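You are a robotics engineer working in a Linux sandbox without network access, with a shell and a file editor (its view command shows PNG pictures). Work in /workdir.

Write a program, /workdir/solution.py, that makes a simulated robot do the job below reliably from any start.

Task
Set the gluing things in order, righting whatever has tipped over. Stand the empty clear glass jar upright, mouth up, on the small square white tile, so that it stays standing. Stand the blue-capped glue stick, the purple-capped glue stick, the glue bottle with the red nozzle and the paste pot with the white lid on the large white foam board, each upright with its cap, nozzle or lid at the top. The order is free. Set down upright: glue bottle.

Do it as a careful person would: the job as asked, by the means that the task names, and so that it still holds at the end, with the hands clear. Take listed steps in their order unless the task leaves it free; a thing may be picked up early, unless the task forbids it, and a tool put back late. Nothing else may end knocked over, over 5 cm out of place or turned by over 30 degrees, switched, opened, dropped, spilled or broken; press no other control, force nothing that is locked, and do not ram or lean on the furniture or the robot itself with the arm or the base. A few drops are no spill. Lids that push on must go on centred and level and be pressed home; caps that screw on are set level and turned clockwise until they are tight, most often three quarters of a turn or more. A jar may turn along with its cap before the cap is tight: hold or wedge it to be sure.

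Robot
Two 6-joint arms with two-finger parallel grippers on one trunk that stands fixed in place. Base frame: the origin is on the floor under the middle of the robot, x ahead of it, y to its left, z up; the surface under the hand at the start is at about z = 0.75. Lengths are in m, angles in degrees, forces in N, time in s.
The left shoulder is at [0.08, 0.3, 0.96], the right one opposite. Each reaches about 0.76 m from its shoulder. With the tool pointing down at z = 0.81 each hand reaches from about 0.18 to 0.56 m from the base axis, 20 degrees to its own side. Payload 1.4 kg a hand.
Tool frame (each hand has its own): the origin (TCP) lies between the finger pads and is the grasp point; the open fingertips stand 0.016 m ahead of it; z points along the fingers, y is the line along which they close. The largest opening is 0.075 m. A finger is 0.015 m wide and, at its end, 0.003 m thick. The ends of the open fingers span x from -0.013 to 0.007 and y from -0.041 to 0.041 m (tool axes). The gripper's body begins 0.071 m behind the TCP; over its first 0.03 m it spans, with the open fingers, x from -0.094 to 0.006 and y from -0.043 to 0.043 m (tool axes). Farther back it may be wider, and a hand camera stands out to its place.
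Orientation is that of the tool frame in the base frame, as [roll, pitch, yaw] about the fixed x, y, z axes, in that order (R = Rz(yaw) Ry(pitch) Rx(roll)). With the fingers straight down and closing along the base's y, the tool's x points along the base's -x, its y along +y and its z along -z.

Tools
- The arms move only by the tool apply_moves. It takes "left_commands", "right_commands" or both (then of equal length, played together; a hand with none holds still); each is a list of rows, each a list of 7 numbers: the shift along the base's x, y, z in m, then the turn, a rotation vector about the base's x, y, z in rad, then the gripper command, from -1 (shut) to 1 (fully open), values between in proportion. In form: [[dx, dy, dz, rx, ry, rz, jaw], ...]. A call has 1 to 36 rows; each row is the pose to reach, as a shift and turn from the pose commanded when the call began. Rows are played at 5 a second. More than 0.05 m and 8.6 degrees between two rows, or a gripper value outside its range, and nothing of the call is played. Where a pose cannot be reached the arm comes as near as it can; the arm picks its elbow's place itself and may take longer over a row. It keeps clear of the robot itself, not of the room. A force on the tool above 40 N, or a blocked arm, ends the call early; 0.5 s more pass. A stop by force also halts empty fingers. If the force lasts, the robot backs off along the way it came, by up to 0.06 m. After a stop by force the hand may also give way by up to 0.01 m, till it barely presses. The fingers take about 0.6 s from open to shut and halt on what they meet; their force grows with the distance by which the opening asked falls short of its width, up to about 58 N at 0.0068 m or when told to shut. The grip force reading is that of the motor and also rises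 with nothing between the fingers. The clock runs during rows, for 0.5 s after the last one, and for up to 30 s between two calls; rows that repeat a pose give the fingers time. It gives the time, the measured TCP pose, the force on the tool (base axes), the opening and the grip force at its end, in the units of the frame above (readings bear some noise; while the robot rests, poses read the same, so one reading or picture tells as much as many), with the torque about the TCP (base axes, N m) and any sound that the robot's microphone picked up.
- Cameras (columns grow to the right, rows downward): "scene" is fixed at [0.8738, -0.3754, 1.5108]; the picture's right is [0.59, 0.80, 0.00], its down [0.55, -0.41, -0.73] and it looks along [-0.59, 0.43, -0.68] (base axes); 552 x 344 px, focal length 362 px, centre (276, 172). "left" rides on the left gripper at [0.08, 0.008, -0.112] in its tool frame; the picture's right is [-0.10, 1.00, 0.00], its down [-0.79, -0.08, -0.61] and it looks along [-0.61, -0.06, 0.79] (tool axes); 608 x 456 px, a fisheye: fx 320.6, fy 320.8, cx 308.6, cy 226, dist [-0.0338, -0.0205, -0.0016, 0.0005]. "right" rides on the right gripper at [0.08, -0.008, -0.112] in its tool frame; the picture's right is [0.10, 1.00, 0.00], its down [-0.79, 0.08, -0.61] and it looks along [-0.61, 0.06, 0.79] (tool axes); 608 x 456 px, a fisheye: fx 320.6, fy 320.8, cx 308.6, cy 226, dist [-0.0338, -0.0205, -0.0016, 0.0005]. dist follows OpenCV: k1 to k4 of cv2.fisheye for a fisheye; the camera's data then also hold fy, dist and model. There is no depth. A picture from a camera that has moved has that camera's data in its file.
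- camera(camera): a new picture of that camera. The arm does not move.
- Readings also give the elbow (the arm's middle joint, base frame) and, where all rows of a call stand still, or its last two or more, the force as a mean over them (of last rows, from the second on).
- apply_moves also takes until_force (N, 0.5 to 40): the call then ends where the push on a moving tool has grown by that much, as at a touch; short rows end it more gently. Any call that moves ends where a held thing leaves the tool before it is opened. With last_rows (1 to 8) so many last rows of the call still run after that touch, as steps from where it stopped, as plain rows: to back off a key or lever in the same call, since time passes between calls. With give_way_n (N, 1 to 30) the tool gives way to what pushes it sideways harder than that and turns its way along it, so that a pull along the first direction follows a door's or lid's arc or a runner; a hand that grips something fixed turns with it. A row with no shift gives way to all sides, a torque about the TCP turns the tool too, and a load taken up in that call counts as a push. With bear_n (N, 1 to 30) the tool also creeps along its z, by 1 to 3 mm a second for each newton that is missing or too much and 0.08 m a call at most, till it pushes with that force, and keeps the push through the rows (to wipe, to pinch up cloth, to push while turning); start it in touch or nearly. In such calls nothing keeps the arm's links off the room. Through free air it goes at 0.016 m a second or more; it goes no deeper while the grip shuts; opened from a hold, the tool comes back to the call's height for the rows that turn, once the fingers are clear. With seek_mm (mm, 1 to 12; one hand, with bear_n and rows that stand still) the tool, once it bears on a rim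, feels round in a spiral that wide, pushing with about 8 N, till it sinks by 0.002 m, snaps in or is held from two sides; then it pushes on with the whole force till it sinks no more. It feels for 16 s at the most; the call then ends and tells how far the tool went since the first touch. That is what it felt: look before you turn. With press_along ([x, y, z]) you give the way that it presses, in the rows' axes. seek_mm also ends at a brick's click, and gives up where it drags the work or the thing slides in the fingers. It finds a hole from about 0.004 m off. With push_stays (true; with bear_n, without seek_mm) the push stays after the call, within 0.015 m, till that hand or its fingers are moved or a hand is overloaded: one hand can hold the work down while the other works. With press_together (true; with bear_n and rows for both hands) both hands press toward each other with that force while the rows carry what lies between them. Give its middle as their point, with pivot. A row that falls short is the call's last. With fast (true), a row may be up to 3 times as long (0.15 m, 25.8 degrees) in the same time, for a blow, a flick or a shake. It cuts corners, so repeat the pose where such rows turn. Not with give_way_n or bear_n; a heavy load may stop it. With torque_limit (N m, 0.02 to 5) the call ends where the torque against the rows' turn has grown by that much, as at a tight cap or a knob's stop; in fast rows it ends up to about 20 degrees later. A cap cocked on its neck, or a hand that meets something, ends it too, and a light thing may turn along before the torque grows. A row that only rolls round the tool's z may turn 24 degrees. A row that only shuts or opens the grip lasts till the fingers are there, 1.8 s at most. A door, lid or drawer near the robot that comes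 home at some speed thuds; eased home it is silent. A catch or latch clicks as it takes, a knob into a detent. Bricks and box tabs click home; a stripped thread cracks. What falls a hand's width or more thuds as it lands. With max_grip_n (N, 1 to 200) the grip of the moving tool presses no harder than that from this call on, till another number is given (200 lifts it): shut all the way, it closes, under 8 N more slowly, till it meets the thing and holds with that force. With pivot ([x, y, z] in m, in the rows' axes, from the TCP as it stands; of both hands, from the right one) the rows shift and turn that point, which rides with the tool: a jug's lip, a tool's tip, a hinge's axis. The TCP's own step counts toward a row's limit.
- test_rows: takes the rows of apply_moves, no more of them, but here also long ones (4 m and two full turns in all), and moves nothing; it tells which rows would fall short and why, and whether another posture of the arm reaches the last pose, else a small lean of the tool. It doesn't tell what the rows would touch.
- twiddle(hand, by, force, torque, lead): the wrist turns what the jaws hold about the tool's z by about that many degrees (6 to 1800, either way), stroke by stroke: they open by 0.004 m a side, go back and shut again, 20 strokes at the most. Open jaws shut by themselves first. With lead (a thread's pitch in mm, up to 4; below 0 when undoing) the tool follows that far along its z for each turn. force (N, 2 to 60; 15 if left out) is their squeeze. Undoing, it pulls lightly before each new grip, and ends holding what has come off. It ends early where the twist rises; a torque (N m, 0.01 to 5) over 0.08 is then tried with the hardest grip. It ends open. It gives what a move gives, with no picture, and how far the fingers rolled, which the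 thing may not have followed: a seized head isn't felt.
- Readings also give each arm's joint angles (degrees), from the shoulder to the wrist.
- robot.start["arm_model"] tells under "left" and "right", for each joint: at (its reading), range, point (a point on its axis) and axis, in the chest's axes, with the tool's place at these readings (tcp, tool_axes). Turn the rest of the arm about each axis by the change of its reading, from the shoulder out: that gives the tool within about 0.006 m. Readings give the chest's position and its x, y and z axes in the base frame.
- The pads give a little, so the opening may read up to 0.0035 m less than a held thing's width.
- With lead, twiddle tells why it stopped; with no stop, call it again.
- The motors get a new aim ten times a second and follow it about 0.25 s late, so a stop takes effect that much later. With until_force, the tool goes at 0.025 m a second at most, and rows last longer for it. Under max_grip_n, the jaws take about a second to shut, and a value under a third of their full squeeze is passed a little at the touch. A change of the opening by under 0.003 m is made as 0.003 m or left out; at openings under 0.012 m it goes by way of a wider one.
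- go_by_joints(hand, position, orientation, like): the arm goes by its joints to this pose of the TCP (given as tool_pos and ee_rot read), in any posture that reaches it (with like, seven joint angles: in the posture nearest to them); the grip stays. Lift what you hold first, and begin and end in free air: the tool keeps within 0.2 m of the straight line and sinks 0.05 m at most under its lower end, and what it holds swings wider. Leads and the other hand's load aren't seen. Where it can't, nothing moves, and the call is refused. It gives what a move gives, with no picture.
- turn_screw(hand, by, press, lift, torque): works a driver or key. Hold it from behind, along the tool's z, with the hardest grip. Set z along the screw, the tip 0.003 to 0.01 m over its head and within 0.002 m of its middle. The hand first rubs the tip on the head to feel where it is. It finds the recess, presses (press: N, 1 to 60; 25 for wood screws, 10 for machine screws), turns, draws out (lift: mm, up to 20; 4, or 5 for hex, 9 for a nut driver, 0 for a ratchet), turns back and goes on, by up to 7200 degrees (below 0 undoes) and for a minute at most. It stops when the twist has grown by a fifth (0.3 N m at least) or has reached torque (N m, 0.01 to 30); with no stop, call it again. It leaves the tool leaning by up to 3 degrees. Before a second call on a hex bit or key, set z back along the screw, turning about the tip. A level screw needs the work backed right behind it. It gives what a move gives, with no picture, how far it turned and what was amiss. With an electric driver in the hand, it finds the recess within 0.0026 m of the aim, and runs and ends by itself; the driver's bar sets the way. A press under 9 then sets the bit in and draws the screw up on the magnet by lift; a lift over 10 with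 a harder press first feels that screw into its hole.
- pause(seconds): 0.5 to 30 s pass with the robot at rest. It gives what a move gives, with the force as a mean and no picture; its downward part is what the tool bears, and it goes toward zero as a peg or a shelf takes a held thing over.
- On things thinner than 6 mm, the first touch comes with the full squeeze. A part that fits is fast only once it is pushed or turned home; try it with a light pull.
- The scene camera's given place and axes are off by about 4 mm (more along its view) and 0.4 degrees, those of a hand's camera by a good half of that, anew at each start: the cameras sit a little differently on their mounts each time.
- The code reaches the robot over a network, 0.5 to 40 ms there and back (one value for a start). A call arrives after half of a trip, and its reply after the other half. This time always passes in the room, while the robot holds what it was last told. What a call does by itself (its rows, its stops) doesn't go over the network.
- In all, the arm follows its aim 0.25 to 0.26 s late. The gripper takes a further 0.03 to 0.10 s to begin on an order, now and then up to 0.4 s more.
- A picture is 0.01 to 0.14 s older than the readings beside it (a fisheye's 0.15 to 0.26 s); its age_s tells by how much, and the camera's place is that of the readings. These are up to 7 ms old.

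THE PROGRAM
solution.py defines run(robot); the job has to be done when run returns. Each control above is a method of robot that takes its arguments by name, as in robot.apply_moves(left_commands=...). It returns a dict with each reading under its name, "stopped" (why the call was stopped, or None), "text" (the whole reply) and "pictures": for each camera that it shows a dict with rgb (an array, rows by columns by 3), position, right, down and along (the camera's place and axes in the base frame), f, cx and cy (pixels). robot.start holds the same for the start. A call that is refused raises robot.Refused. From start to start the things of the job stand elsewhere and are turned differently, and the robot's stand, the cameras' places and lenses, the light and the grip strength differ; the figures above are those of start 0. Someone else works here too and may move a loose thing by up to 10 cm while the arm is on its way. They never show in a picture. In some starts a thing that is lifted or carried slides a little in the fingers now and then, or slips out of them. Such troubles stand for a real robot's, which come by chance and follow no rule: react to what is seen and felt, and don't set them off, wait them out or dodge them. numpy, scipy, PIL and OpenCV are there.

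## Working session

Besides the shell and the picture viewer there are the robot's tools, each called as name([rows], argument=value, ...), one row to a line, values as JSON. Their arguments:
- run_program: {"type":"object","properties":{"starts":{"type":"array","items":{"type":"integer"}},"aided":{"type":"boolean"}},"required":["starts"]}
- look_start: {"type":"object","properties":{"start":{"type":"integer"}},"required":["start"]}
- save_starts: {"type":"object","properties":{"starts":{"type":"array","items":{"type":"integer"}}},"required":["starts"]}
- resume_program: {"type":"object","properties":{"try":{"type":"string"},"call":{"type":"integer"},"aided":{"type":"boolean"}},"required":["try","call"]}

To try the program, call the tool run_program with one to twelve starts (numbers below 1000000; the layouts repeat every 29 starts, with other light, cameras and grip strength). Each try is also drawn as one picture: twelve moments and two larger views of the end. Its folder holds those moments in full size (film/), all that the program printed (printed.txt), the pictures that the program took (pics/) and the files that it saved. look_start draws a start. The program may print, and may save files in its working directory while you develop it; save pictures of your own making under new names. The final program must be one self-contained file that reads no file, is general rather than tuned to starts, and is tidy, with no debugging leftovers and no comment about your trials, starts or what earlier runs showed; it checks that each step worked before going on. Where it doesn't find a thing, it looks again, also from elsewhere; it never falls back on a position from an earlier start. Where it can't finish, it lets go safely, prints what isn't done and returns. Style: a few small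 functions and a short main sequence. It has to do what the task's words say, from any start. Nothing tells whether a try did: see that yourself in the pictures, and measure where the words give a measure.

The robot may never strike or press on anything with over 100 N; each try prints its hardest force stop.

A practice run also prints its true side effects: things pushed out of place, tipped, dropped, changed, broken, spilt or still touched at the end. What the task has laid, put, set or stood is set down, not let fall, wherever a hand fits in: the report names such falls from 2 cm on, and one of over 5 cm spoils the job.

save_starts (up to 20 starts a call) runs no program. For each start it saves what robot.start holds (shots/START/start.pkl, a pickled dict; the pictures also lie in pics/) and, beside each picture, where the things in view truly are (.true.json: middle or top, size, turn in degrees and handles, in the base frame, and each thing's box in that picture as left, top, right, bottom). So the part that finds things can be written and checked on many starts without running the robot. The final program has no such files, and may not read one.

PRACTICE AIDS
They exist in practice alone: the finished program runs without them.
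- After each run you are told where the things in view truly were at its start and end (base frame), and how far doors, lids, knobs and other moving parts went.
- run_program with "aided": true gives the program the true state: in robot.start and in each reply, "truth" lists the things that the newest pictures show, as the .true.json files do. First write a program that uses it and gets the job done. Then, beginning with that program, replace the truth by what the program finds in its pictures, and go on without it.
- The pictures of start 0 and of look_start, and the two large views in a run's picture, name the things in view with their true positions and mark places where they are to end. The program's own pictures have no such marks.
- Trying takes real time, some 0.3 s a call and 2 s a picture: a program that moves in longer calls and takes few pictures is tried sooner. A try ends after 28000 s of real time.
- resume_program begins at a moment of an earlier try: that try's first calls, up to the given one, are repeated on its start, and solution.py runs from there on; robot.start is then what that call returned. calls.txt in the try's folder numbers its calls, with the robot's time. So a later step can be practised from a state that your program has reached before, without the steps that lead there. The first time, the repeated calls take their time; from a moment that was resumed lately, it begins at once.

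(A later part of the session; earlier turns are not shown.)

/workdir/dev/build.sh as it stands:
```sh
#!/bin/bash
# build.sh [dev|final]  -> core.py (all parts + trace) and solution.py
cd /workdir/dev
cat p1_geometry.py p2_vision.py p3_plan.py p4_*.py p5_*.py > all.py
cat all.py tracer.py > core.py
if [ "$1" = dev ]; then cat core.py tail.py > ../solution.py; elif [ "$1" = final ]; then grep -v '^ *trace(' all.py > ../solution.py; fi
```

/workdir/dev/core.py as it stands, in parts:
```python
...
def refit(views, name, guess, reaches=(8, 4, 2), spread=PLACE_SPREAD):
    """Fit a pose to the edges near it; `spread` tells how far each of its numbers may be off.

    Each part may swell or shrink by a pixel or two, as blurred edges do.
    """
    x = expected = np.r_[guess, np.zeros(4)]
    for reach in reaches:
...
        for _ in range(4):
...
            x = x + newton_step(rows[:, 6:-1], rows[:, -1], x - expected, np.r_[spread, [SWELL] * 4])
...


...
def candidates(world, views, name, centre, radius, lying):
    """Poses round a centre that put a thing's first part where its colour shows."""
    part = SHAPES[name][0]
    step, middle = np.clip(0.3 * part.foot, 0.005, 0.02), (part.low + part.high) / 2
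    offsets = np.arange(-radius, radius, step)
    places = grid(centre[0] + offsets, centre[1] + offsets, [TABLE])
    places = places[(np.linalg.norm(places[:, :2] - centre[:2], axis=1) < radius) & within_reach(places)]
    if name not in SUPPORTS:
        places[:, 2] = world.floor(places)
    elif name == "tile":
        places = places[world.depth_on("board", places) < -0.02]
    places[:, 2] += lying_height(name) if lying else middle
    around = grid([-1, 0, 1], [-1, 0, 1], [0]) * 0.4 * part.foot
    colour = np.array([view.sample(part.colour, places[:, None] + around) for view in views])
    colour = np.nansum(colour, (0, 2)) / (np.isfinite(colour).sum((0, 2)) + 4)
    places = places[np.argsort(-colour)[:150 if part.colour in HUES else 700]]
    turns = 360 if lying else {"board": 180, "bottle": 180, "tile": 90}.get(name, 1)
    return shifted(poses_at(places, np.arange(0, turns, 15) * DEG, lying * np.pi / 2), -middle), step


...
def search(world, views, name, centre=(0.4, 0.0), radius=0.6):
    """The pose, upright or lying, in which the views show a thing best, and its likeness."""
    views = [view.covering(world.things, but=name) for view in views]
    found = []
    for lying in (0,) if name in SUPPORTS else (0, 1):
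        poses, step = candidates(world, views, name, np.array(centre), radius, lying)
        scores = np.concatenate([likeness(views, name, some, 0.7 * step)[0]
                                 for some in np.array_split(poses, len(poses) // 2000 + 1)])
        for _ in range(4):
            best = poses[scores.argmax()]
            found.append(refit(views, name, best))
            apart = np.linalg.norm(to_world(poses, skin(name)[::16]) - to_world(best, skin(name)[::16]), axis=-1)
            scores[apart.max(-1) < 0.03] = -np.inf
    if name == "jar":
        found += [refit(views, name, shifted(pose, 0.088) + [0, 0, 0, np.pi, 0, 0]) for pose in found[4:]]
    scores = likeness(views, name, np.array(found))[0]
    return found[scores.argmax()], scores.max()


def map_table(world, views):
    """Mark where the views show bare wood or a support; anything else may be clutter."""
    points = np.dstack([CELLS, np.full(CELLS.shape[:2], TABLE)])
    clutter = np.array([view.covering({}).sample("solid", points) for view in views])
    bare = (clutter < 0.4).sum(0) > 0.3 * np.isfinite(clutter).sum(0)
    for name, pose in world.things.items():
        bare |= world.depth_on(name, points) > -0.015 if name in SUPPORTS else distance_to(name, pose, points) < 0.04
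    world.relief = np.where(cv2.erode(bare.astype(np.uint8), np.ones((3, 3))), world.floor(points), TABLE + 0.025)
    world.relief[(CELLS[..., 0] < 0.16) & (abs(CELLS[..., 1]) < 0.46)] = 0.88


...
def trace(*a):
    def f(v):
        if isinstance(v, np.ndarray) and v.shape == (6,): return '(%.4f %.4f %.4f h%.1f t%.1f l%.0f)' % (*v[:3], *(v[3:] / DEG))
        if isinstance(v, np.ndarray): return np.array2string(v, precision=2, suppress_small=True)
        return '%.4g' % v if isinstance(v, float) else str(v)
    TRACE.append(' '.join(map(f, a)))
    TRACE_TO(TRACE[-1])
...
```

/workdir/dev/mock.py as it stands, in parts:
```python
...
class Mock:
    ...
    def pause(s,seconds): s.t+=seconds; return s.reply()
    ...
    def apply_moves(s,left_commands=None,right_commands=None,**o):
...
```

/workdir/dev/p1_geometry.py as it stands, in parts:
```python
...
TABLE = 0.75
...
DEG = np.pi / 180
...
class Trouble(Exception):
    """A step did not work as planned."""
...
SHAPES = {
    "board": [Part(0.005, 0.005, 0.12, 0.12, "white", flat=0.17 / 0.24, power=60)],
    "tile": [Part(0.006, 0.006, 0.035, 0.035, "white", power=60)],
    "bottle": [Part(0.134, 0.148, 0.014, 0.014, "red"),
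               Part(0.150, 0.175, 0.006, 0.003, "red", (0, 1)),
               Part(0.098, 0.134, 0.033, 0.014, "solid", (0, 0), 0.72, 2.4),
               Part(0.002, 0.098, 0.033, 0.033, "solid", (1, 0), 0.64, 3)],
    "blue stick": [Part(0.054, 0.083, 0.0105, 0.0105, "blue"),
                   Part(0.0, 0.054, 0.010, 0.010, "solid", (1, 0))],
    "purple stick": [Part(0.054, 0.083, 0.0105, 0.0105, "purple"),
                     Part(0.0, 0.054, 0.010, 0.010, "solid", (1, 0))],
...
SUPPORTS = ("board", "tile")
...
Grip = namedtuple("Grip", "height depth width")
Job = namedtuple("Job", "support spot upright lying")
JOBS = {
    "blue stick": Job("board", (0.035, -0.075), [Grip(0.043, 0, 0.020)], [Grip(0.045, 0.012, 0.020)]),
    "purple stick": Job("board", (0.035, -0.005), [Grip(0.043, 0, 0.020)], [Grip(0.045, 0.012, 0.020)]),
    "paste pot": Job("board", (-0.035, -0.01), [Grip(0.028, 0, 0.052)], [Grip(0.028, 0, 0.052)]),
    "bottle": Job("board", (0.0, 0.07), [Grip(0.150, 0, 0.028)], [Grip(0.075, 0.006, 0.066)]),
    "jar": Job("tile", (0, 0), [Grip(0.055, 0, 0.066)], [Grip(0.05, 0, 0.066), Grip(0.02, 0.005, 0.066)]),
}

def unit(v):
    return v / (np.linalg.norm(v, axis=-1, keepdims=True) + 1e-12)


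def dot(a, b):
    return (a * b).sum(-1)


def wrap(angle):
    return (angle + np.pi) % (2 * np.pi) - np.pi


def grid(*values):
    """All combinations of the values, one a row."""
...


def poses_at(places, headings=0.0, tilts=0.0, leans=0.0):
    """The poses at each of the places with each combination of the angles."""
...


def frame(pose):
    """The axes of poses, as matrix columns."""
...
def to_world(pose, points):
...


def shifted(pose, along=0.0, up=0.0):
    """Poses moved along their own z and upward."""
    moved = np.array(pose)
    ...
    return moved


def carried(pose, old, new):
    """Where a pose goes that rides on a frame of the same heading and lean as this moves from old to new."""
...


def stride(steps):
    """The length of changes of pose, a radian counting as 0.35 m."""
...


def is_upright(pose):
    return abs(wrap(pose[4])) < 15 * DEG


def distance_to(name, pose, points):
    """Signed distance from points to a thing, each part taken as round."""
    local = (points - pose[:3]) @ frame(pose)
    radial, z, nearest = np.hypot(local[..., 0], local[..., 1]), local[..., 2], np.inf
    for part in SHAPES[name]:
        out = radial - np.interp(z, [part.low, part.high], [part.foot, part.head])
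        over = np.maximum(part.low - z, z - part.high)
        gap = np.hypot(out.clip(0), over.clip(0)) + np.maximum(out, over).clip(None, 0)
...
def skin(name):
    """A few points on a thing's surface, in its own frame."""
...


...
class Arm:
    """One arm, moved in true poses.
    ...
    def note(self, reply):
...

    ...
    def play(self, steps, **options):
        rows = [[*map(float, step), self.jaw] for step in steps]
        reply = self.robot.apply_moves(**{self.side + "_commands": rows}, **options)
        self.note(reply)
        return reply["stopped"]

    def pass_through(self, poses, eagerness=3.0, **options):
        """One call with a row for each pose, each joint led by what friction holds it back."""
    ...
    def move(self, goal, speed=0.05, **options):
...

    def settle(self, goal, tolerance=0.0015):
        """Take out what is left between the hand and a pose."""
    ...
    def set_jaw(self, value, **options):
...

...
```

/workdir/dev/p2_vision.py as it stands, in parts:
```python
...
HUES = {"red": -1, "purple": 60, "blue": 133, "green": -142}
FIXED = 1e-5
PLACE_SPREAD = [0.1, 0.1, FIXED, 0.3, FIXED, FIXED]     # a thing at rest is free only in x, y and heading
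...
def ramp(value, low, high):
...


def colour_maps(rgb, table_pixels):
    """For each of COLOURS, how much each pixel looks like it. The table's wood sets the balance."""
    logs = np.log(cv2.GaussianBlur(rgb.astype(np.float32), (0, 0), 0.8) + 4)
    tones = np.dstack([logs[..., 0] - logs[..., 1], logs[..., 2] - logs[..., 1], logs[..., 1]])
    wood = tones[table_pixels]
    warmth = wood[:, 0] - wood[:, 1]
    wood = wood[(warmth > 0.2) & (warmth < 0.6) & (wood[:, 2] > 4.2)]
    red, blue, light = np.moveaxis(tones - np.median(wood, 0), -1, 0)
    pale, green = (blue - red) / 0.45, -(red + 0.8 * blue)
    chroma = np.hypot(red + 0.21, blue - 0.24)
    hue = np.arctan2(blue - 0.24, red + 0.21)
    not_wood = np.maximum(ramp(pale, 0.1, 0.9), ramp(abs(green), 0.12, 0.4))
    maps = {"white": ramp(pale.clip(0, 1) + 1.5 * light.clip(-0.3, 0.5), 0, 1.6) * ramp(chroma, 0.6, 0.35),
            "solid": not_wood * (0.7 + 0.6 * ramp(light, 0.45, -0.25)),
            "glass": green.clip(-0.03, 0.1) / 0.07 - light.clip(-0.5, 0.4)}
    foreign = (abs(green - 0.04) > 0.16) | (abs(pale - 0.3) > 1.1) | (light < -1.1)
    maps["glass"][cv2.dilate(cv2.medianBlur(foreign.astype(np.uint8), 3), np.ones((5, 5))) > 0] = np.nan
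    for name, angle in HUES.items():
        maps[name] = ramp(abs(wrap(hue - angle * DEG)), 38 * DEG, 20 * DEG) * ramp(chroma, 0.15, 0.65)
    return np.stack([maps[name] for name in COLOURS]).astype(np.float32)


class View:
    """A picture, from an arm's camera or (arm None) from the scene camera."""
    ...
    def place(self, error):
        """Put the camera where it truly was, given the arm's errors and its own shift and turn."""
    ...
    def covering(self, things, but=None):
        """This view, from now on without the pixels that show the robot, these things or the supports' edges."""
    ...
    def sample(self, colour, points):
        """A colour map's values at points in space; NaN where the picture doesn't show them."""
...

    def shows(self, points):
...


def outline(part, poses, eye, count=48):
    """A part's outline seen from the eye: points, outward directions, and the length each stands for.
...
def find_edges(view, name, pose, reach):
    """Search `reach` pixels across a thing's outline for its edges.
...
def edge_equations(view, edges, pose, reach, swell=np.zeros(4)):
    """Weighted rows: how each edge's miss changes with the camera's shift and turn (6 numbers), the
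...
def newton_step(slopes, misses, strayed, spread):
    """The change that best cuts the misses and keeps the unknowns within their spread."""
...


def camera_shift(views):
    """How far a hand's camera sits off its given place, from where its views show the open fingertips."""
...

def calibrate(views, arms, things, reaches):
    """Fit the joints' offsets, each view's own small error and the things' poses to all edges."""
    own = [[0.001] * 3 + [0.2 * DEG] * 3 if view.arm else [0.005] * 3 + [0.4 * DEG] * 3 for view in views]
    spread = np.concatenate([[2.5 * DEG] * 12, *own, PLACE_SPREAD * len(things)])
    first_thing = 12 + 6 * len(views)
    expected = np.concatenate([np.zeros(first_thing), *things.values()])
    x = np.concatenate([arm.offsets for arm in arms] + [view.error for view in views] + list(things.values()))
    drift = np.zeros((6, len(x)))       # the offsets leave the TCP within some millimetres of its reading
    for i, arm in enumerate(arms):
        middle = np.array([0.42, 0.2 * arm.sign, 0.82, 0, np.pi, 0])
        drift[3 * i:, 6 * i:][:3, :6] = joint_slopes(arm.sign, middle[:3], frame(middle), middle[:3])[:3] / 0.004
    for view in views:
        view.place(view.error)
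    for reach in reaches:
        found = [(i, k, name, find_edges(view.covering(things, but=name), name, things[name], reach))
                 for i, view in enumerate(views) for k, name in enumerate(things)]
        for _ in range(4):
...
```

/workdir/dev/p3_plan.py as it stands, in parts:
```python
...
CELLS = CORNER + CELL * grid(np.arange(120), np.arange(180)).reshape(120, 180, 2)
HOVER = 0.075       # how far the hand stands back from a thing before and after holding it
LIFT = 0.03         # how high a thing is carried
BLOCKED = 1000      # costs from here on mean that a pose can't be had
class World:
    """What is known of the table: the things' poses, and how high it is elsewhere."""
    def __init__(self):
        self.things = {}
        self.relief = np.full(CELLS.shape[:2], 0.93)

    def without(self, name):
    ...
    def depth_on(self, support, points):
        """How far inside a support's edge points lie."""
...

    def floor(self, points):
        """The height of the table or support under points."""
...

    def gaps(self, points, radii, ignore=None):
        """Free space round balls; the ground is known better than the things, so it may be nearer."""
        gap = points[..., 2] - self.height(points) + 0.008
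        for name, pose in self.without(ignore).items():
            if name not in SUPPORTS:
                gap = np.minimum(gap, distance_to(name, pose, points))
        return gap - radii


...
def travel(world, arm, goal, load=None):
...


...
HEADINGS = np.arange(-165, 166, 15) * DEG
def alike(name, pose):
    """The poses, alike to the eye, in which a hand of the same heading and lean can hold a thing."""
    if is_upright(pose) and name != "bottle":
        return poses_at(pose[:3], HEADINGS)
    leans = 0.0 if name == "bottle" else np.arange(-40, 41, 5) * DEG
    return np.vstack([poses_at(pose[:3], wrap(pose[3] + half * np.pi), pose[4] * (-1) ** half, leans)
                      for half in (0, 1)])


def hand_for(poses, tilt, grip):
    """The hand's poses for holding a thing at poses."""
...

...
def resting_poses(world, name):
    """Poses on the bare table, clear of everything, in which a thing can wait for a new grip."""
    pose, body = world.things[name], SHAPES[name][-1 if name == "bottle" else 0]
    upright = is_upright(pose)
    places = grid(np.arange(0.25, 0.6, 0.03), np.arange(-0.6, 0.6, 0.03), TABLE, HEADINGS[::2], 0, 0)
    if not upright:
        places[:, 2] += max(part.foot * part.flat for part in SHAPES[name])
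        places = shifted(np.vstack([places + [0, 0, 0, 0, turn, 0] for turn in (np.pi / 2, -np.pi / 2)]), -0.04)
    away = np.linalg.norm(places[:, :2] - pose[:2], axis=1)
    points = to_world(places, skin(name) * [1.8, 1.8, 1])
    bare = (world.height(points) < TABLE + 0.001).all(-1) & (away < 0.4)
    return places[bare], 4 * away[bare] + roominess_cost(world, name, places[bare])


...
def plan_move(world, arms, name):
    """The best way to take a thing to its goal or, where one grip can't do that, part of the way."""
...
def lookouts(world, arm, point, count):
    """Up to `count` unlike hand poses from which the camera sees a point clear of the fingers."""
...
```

```bash
cd /workdir/dev && python - <<'EOF'
def sub(path, pairs):
    s=open(path).read()
    for a,b in pairs:
        assert s.count(a)==1,(path,a,s.count(a))
        s=s.replace(a,b)
    open(path,'w').write(s)
sub('p1_geometry.py',[
('0.083, 0.0105, 0.0105, "blue"','0.083, 0.010, 0.010, "blue"'),('0.083, 0.0105, 0.0105, "purple"','0.083, 0.010, 0.010, "purple"'),
('''    "jar": Job("tile", (0, 0), [Grip(0.055, 0, 0.066)], [Grip(0.05, 0, 0.066), Grip(0.02, 0.005, 0.066)]),''',
'''    "jar": Job("tile", (0, 0), [Grip(0.055, 0, 0.066)],
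               [Grip(0.05, 0, 0.066), Grip(0.04, 0.008, 0.066), Grip(0.02, 0.005, 0.066)]),'''),
('''def is_upright(pose):
    return abs(wrap(pose[4])) < 15 * DEG
''','''def is_upright(pose):
    return np.cos(pose[4]) > 0.9


def is_lying(pose):
    return abs(np.sin(pose[4])) > 0.9


def lying_height(name):
    return max(part.foot * part.flat for part in SHAPES[name])
'''),
('''        reply = self.robot.apply_moves(**{self.side + "_commands": rows}, **options)
''','''        try:
            reply = self.robot.apply_moves(**{self.side + "_commands": rows}, **options)
        except self.robot.Refused as refusal:
            raise Trouble(refusal) from refusal
'''),
])
sub('p2_vision.py',[
('''        maps[name] = ramp(abs(wrap(hue - angle * DEG)), 38 * DEG, 20 * DEG) * ramp(chroma, 0.15, 0.65)
''','''        tinted = ramp(abs(wrap(hue - angle * DEG)), 38 * DEG, 20 * DEG) * ramp(chroma, 0.15, 0.65)
        maps[name] = cv2.dilate(tinted, cv2.getStructuringElement(cv2.MORPH_CROSS, (3, 3)))
'''),
('''def calibrate(views, arms, things, reaches):
    """Fit the joints' offsets, each view's own small error and the things' poses to all edges."""''','''def calibrate(views, arms, things, reaches, doubt=2.5 * DEG):
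    """Fit the joints' offsets (off by about `doubt`), each view's own small error and the things' poses."""'''),
('[2.5 * DEG] * 12','[doubt] * 12'),
('''    expected = np.concatenate([np.zeros(first_thing), *things.values()])
    x = np.concatenate([arm.offsets for arm in arms] + [view.error for view in views] + list(things.values()))
''','''    x = np.concatenate([arm.offsets for arm in arms] + [view.error for view in views] + list(things.values()))
    expected = np.r_[x[:12], np.zeros(6 * len(views)), x[first_thing:]]
'''),
])
sub('p3_plan.py',[
('self.height(points) + 0.008','self.height(points) + 0.005'),
('''        self.things = {}
''','''        self.things = {}
        self.bare = np.zeros(CELLS.shape[:2], bool)
'''),
('''    if is_upright(pose) and name != "bottle":
        return poses_at(pose[:3], HEADINGS)
''','''    if not is_lying(pose) and name != "bottle":
        return poses_at(pose[:3], HEADINGS, pose[4])
'''),
('''    pose, body = world.things[name], SHAPES[name][-1 if name == "bottle" else 0]
    upright = is_upright(pose)
''','''    pose = world.things[name]
'''),
('''    if not upright:
        places[:, 2] += max(part.foot * part.flat for part in SHAPES[name])
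''','''    if not is_upright(pose):
        places[:, 2] += lying_height(name)
'''),
])
EOF
cat > p4_find.py <<'EOF'

# ---------------------------------------------------------------- finding things

def likeness(views, name, poses, blur=0.0):
    """For each pose, the share of a thing's outline that the views show, if its edges may lie `blur` off."""
    totals, shown = {}, {}
    for view in views:
        for part in SHAPES[name]:
            points, outward, lengths = outline(part, poses, view.eye, 16 if blur else 48)
            pixel = np.linalg.norm(points - view.eye, axis=-1) / view.focal[0]
            step = outward * np.minimum(blur + 2.5 * pixel, 0.9 * part.foot)[..., None]
            inside, outside = view.sample(part.colour, np.stack([points - step, points + step]))
            contrast, lengths = ((inside - outside) / 0.3).clip(-1, 1), lengths / pixel * view.shows(points)
            totals[part.colour] = totals.get(part.colour, 0) + np.nansum(contrast * lengths, -1)
            shown[part.colour] = shown.get(part.colour, 0) + abs(lengths).sum(-1)
    scores = [totals[colour] / (shown[colour] + 20) for colour in totals]
    return (2 * scores[0] + scores[-1]) / 3


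def refit(views, name, guess, reaches=(8, 4, 2), spread=PLACE_SPREAD):
    """Fit a pose to the edges near it; `spread` tells how far each of its numbers may be off.

    Each part may swell or shrink by a pixel or two, as blurred edges do.
    """
    x = expected = np.r_[guess, np.zeros(4)]
    for reach in reaches:
        found = [(view, find_edges(view, name, x[:6], reach)) for view in views]
        for _ in range(4):
            rows = np.vstack([edge_equations(view, edges, x[:6], reach, x[6:]) for view, edges in found])
            x = x + newton_step(rows[:, 6:-1], rows[:, -1], x - expected, np.r_[spread, np.ones(4)])
    return x[:6]


def mouth_first(views, pose):
    """The jar's pose, end for end if need be: through its mouth one sees less glass than through its foot."""
    disc, length, evidence = grid([-1, 0, 1], [-2, -1, 0, 1, 2], 0) * [0.014, 0.009, 0], SHAPES["jar"][-1].high, 0.1
    for view in views:
        ends = view.sample("glass", np.stack([to_world(shifted(pose, z), disc) for z in (0, length)]))
        shown = np.isfinite(ends).mean(1).min()
        if shown:
            aslant = abs(np.sin(2 * np.arccos(unit(pose[:3] - view.eye) @ frame(pose)[:, 2])))
            evidence += shown * aslant * np.subtract(*np.nanmedian(ends, 1))
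    trace("mouth", evidence)
    return pose if evidence > 0 else shifted(pose, length) - [0, 0, 0, 0, np.pi, 0]


def within_reach(points):
    return (points[..., 0] > 0.15) & (np.hypot(points[..., 0] - 0.06, abs(points[..., 1]) - 0.3) < 0.74)


def candidates(world, views, name, centre, radius, lying):
    """Poses round a centre that put a thing's first part where its colour shows."""
    part = SHAPES[name][0]
    step, middle = np.clip(0.3 * part.foot, 0.005, 0.02), (part.low + part.high) / 2
    offsets = np.arange(-radius, radius, step)
    places = grid(centre[0] + offsets, centre[1] + offsets, TABLE)
    places = places[(np.linalg.norm(places[:, :2] - centre[:2], axis=1) < radius) & within_reach(places)]
    if name not in SUPPORTS:
        places[:, 2] = world.floor(places)
    elif name == "tile" and "board" in world.things:
        places = places[world.depth_on("board", places) < -0.02]
    places[:, 2] += lying_height(name) if lying else middle
    around = grid([-1, 0, 1], [-1, 0, 1], 0) * 0.4 * part.foot
    colour = np.array([view.sample(part.colour, places[:, None] + around) for view in views])
    colour = np.nansum(colour, (0, 2)) / (np.isfinite(colour).sum((0, 2)) + 4)
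    places = places[np.argsort(-colour)[:150 if part.colour in HUES else 700]]
    turns = 360 if lying else {"board": 180, "bottle": 180, "tile": 90}.get(name, 1)
    return shifted(poses_at(places, np.arange(0, turns, 15) * DEG, lying * np.pi / 2), -middle), step


def search(world, views, name, near=False):
    """The pose, upright or lying, in which the views show a thing best, and its likeness.

    With `near`, only the surroundings of its known pose are searched, and that pose is favoured.
    """
    views = [view.covering(world.things, but=name) for view in views]
    centre, radius = (shifted(world.things[name], 0.04), 0.22) if near else (np.array([0.4, 0.0]), 0.6)
    found = [refit(views, name, world.things[name], (14, 7, 3))] if near else []
    for lying in (0,) if name in SUPPORTS else (0, 1):
        poses, step = candidates(world, views, name, centre, radius, lying)
        scores = np.concatenate([likeness(views, name, some, 0.7 * step)
                                 for some in np.array_split(poses, len(poses) // 2000 + 1)])
        for _ in range(4):
            best = poses[scores.argmax()]
            found.append(refit(views, name, best))
            apart = np.linalg.norm(to_world(poses, skin(name)[::16]) - to_world(best, skin(name)[::16]), axis=-1)
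            scores[apart.max(-1) < 0.03] = -np.inf
    scores = likeness(views, name, np.array(found))
    choice = (scores + 0.15 * near * (np.arange(len(found)) == 0)).argmax()
    trace("search", name, near, choice, found[choice], scores)
    return found[choice], scores[choice]


def map_table(world, views):
    """Mark where the views show bare wood or a support; anything else may be clutter."""
    points = np.dstack([CELLS, np.full(CELLS.shape[:2], TABLE)])
    clutter = np.array([view.covering({}).sample("solid", points) for view in views])
    world.bare |= (clutter < 0.4).sum(0) > 0.3 * np.isfinite(clutter).sum(0)
    for name, pose in world.things.items():
        outside = -world.depth_on(name, points) if name in SUPPORTS else distance_to(name, pose, points) - 0.025
        world.bare |= outside < 0.015
    clear = cv2.erode(world.bare.astype(np.uint8), np.ones((3, 3)))
    world.relief = np.where(clear, world.floor(points), TABLE + 0.025)
    world.relief[(CELLS[..., 0] < 0.16) & (abs(CELLS[..., 1]) < 0.46)] = 0.88

EOF
cat > p5_job.py <<'EOF'

# ---------------------------------------------------------------- the job

SOUGHT = ("board", "bottle", "blue stick", "purple stick", "tile", "paste pot", "paint pot", "jar")
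FOUND = 0.38        # the least likeness at which a thing counts as found
STILL_THERE = 0.25  # and at which it counts as being where it was expected
GRIP_FORCE = 25
GUARD = 15          # the rise in force that stops the hand near a thing
STANDING = [0.01, 0.01, 0.002, FIXED, FIXED, FIXED]
LYING = [0.01, 0.01, 0.002, 0.05, FIXED, FIXED]
HELD = [0.004, 0.004, 0.004, FIXED, 0.1, FIXED]


class Bench:
    """The robot with its two arms and what it knows of the table."""

    def __init__(self, robot):
        self.robot, self.world, self.scene_error = robot, World(), np.zeros(6)
        self.things = self.world.things
        self.arms = [Arm(robot, "left"), Arm(robot, "right")]

    def look(self, arm=None):
        """A view from an arm's camera, or from the scene camera."""
        reply = self.robot.pause(seconds=0.5)
        for each in self.arms:
            each.note(reply)
        camera = arm.side if arm else "scene"
        view = View(self.robot.camera(camera=camera)["pictures"][camera], arm, self.arms)
        if not arm:
            view.place(self.scene_error)
        return view

    def park(self, arm):
        goal = np.array([0.28, 0.56 * arm.sign, 1.02, 0.5 * arm.sign, 155 * DEG, 0])
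        if stride(goal - arm.pose) > 0.04:
            travel(self.world, arm, goal)

    def look_round(self, arm, aims):
        """Views from an arm's camera, high above all things: for each (point, count), that many of the point."""
        views, unknown = [], World()
        for point, count in aims:
            for pose in lookouts(unknown, arm, point, count):
                travel(unknown, arm, pose)
                views.append(self.look(arm))
        self.park(arm)
        return views

    def find(self, name, views):
        """Find a thing in the views; failing that, look again from elsewhere, all over the table."""
        for again in range(3):
            if again:
                views = [self.look()]
                for arm in self.arms:
                    spots = grid(0.3 + 0.12 * again, np.array([0.05, 0.22, 0.4]) * arm.sign, TABLE)
                    views += self.look_round(arm, [(spot, 1) for spot in spots])
                calibrate(views, self.arms, self.things, (12, 6, 3), 0.5 * DEG)
            for near in (True, False) if name in self.things else (False,):
                pose, score = search(self.world, views, name, near)
                if score > FOUND:
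                    self.things[name] = mouth_first(views, pose) if name == "jar" else pose
                    return
        self.things.pop(name, None)
        print(f"The {name} was not found.")

    def survey(self):
        """Look the table over with all cameras, calibrate the arms on the way, and find the things."""
        for arm in self.arms:
            arm.move(arm.pose + [0, 0, 0.12, 0, -20 * DEG, 0], 0.15)
            self.park(arm)
        views = [self.look()]
        self.find("board", views)
        if "board" not in self.things:
            raise Trouble("the arms can't be calibrated without the board")
        for arm in self.arms:
            own = self.look_round(arm, [(self.things["board"][:3], 3), (np.array([0.48, 0.22 * arm.sign, TABLE]), 2)])
            arm.camera += camera_shift(own)
            views += own
        calibrate(views, self.arms, self.things, (40, 25, 12, 6, 3))
        for names in SOUGHT[1:5], SOUGHT[5:]:
            for name in names:
                self.find(name, views)
            calibrate(views, self.arms, self.things, (6, 3, 2))
        self.scene_error = views[0].error
        map_table(self.world, views)

    def review(self, points):
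        """Look at some places anew from above, and find all things again."""
        for arm in self.arms:
            self.park(arm)
        views = [self.look()]
        for arm in self.arms:
            views += self.look_round(arm, [(point, 2 + (point[1] * arm.sign > 0)) for point in points
                                           if point[1] * arm.sign > -0.15])
        calibrate(views, self.arms, dict(self.things), (12, 6, 3), 0.5 * DEG)
        for name in SOUGHT:
            self.find(name, views)
        map_table(self.world, views)

    def confirm(self, name, views, guess):
        """A thing's pose as close views show it, if it rests where it is expected."""
        views = [view.covering(self.things, but=name) for view in views]
        pose = refit(views, name, guess, (14, 7, 3), LYING if is_lying(guess) or name in SUPPORTS else STANDING)
        score = likeness(views[-1:], name, pose[None])[0]
        trace("sight", name, guess, pose, score)
        if score < STILL_THERE or stride(pose - guess) > 0.03:
            raise Trouble(f"the {name} is not where it was expected")
        return pose

    def take(self, plan):
        """Go up to a thing, looking on the way, and grip it; gives its pose as it then stands."""
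        arm, name, pose = plan.arm, plan.name, plan.source
        travel(self.world, arm, shifted(hand_for(pose, plan.tilt, plan.grip), -HOVER))
        views = [self.look(arm)]
        seen = search(self.world, views, name, near=True)[0]
        if np.linalg.norm((shifted(seen, 0.044) - shifted(pose, 0.044))[:3]) > 0.02:
            self.things[name] = seen
            raise Trouble(f"the {name} has moved")
        for back in (HOVER / 2, 0, 0):
            pose = self.confirm(name, views, np.r_[pose[:2], plan.source[2], pose[3:]])
            goal = shifted(hand_for(pose, plan.tilt, plan.grip), -back)
            if stride(goal - arm.pose) > 0.015:
                arm.move(goal, until_force=GUARD)
            arm.settle(goal)
            if len(views) < 3:
                views.append(self.look(arm))
        arm.set_jaw(-1.0, max_grip_n=GRIP_FORCE)
        trace("grip", name, arm.opening)
        self.check_grip(plan)
        hand = arm.pose
        across = frame(hand)[:, 1]
        return np.r_[pose[:3] + across * dot(across, hand[:3] - pose[:3]), hand[3], pose[4], hand[5]]

    def check_grip(self, plan):
        if abs(plan.arm.opening - plan.grip.width) > 0.006:
            raise Trouble(f"the fingers don't hold the {plan.name}")

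    def in_hand(self, plan, view, guess):
        views = [view.covering(self.things, but=plan.name)]
        pose = refit(views, plan.name, guess, (14, 7, 3), HELD)
        trace("held", plan.name, guess, pose, likeness(views, plan.name, pose[None]))
        return pose

    def carry(self, plan, pose):
        """Carry a held thing just above the table till it hangs over its target; gives the hand's pose there."""
        arm, name, hand, target = plan.arm, plan.name, plan.arm.pose, plan.target
        load = name, (to_world(pose, skin(name)) - hand[:3]) @ frame(hand)
        arm.move(shifted(hand, up=LIFT))
        self.in_hand(plan, self.look(arm), carried(pose, hand, arm.pose))
        above = carried(hand, pose, shifted(target, up=LIFT))
        try:
            travel(self.world, arm, above, load)
            arm.settle(above)
            self.check_grip(plan)
            view = self.look(arm)
            self.things[name] = self.in_hand(plan, view, carried(pose, hand, arm.pose))
            if plan.final:
                support = self.things[JOBS[name].support]
                seen = self.confirm(JOBS[name].support, [view], support)
                above[:2] += (carried(target, support, seen) - target)[:2]
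            return above
        except Trouble:
            self.things[name] = carried(pose, hand, arm.pose)
            if arm.holding:
                travel(self.world, arm, shifted(hand, up=LIFT), load)
                self.things[name] = plan.source
            raise

    def set_down(self, arm, above):
        """Lower the hand from a pose in small steps till the thing in it stands, and let go."""
        goal, stalled = shifted(above, up=-LIFT), 0
        try:
            arm.move(shifted(goal, up=0.01), 0.03, until_force=GUARD)
            while stalled < 2 and arm.pose[2] > goal[2] - 0.012:
                height = arm.pose[2]
                arm.pass_through([np.r_[goal[:2], height - 0.003, goal[3:]]] * 2)
                stalled = stalled + 1 if height - arm.pose[2] < 0.001 else 0
                trace("lower", (arm.pose - goal)[:3] * 1e3)
        except Trouble as touch:
            print(f"Letting go early: {touch}")
        self.let_go(arm)

    def let_go(self, arm):
        arm.set_jaw(1.0)
        arm.move(shifted(arm.pose, -HOVER, 0.005))

    def transfer(self, name):
        """Move a thing to its goal, or to where it can be gripped better."""
        plan = plan_move(self.world, self.arms, name)
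        trace("plan", plan.name, plan.arm.side, plan.cost, hand_for(plan.source, plan.tilt, plan.grip), hand_for(plan.target, plan.tilt, plan.grip))
        if plan.cost >= BLOCKED:
            raise Trouble(f"no hand can get at the {name}")
        self.park(self.arms[1 - self.arms.index(plan.arm)])
        try:
            above = self.carry(plan, self.take(plan))
        except Trouble:
            self.withdraw(plan.arm)
            raise
        self.things[name] = plan.target
        self.set_down(plan.arm, above)
        seen = self.confirm(name, [self.look(plan.arm)], plan.target)
        self.things[name] = np.r_[seen[:2], plan.target[2], seen[3:]]

    def withdraw(self, arm):
        """Put down what a hand holds, and draw it back."""
        if arm.holding:
            self.set_down(arm, arm.pose)
        elif arm.pose[2] < 0.95:
            self.let_go(arm)

    def is_done(self, name):
        support, pose = JOBS[name].support, self.things.get(name)
        return (pose is not None and support in self.things and is_upright(pose)
                and self.world.depth_on(support, pose) > SHAPES[name][-1].foot - 0.006)

    def work(self):
        """Move things till all are seen to be in place; what gives trouble is looked at anew and tried later."""
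        setbacks, doubtful, checked = dict.fromkeys(JOBS, 0), [], False
        for _ in range(40):
            left = [name for name in sorted(JOBS, key=setbacks.get) if setbacks[name] < 6 and name in self.things
                    and JOBS[name].support in self.things and not self.is_done(name)]
            if checked and not left:
                return
            try:
                if doubtful or not left:
                    names, doubtful = doubtful or SUPPORTS, []
                    self.review([self.things[name][:3] for name in names if name in self.things])
                    checked = names == SUPPORTS
                else:
                    doubtful, checked = left[:1], False
                    self.transfer(left[0])
                    doubtful = []
            except Trouble as trouble:
                print(f"Looking again, since {trouble}.")
                trace("TROUBLE", trouble)
                for name in doubtful:
                    setbacks[name] += 1


def run(robot):
    bench = Bench(robot)
    try:
        bench.survey()
        bench.work()
        for arm in bench.arms:
            bench.withdraw(arm)
            bench.park(arm)
    except Trouble as trouble:
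        print(f"Stopping, since {trouble}.")
    left = [name for name in JOBS if not bench.is_done(name)]
    print("Not done: " + ", ".join(left) if left else "All things stand in their places.")
EOF
./build.sh; export OMP_NUM_THREADS=1; time python mock.py 0 2>&1 | grep -v -e settle -e lower | cut -c1-190
```

```text
== start 0
search board False 2 (0.3802 -0.1961 0.7500 h179.9 t0.0 l-0) [0.94 0.94 0.94 0.72]
search bottle False 0 (0.4979 -0.0149 0.7500 h5.3 t-0.0 l0) [0.79 0.79 0.65 0.33 0.09 0.1  0.09 0.1 ]
search blue stick False 2 (0.5267 -0.2357 0.7500 h-10.5 t-0.0 l0) [0.89 0.89 0.9  0.9  0.22 0.19 0.18 0.16]
search purple stick False 3 (0.5461 -0.1462 0.7500 h-10.1 t-0.0 l-0) [0.93 0.12 0.11 0.93 0.18 0.23 0.16 0.12]
search tile False 0 (0.3452 0.1742 0.7500 h8.8 t-0.0 l0) [0.97 0.97 0.9  0.97]
search paste pot False 0 (0.3877 0.0040 0.7500 h3.5 t-0.0 l0) [0.7  0.1  0.66 0.1  0.52 0.64 0.48 0.41]
search paint pot False 0 (0.4284 0.2229 0.7500 h-1.3 t0.0 l0) [0.95 0.94 0.92 0.95 0.44 0.27 0.31 0.38]
search jar False 4 (0.4954 0.2232 0.7830 h1.0 t90.0 l0) [0.35 0.18 0.21 0.26 0.83 0.66 0.37 0.33]
mouth 0.8305
plan blue stick right 1.941 (0.5259 -0.2336 0.7930 h45.0 t155.0 l0) (0.4125 -0.2692 0.7980 h-60.0 t155.0 l0)
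search blue stick True 0 (0.5244 -0.2364 0.7500 h12.4 t-0.0 l0) [0.89 0.89 0.89 0.   0.   0.43 0.35 0.34 0.4 ]
sight blue stick (0.5259 -0.2336 0.7500 h45.0 t-0.0 l0) (0.5248 -0.2359 0.7495 h45.0 t-0.0 l0) 0.8892
sight blue stick (0.5248 -0.2359 0.7500 h45.0 t-0.0 l0) (0.5258 -0.2348 0.7484 h45.0 t-0.0 l0) 0.9065
sight blue stick (0.5258 -0.2348 0.7500 h45.0 t-0.0 l0) (0.5257 -0.2347 0.7484 h45.0 t-0.0 l0) 0.9007
   mock: gripped blue stick off 0.5 mm, width 20
grip blue stick 0.02
Traceback (most recent call last):
  File "/workdir/dev/mock.py", line 83, in <module>
    m=Mock(n); t=time.time(); print('== start',n); core.run(m)
                                                   ~~~~~~~~^^^
  File "/workdir/dev/core.py", line 1122, in run
    bench.work()
    ~~~~~~~~~~^^
  File "/workdir/dev/core.py", line 1109, in work
    self.transfer(left[0])
    ~~~~~~~~~~~~~^^^^^^^^^
  File "/workdir/dev/core.py", line 1073, in transfer
    above = self.carry(plan, self.take(plan))
  File "/workdir/dev/core.py", line 1027, in carry
    self.in_hand(plan, self.look(arm), carried(pose, hand, arm.pose))
                       ~~~~~~~~~^^^^^
  File "/workdir/dev/core.py", line 907, in look
    view = View(self.robot.camera(camera=camera)["pictures"][camera], arm, self.arms)
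                ~~~~~~~~~~~~~~~~~^^^^^^^^^^^^^^^
  File "/workdir/dev/mock.py", line 74, in camera
    pts=to_world(p,np.vstack([ring(part,e,np.arange(96)*np.pi/48) for e in(0,1)]))
  File "/workdir/dev/core.py", line 96, in to_world
    return pose[..., None, :3] + points @ frame(pose).swapaxes(-1, -2)
                                          ~~~~~^^^^^^
  File "/workdir/dev/core.py", line 89, in frame
    (ch, ct, cl), (sh, st, sl) = np.cos(angles), np.sin(angles)
    ^^^^^^^^^^^^
ValueError: not enough values to unpack (expected 3, got 2)
real	0m19.240s
user	0m18.914s
sys	0m0.221s
```

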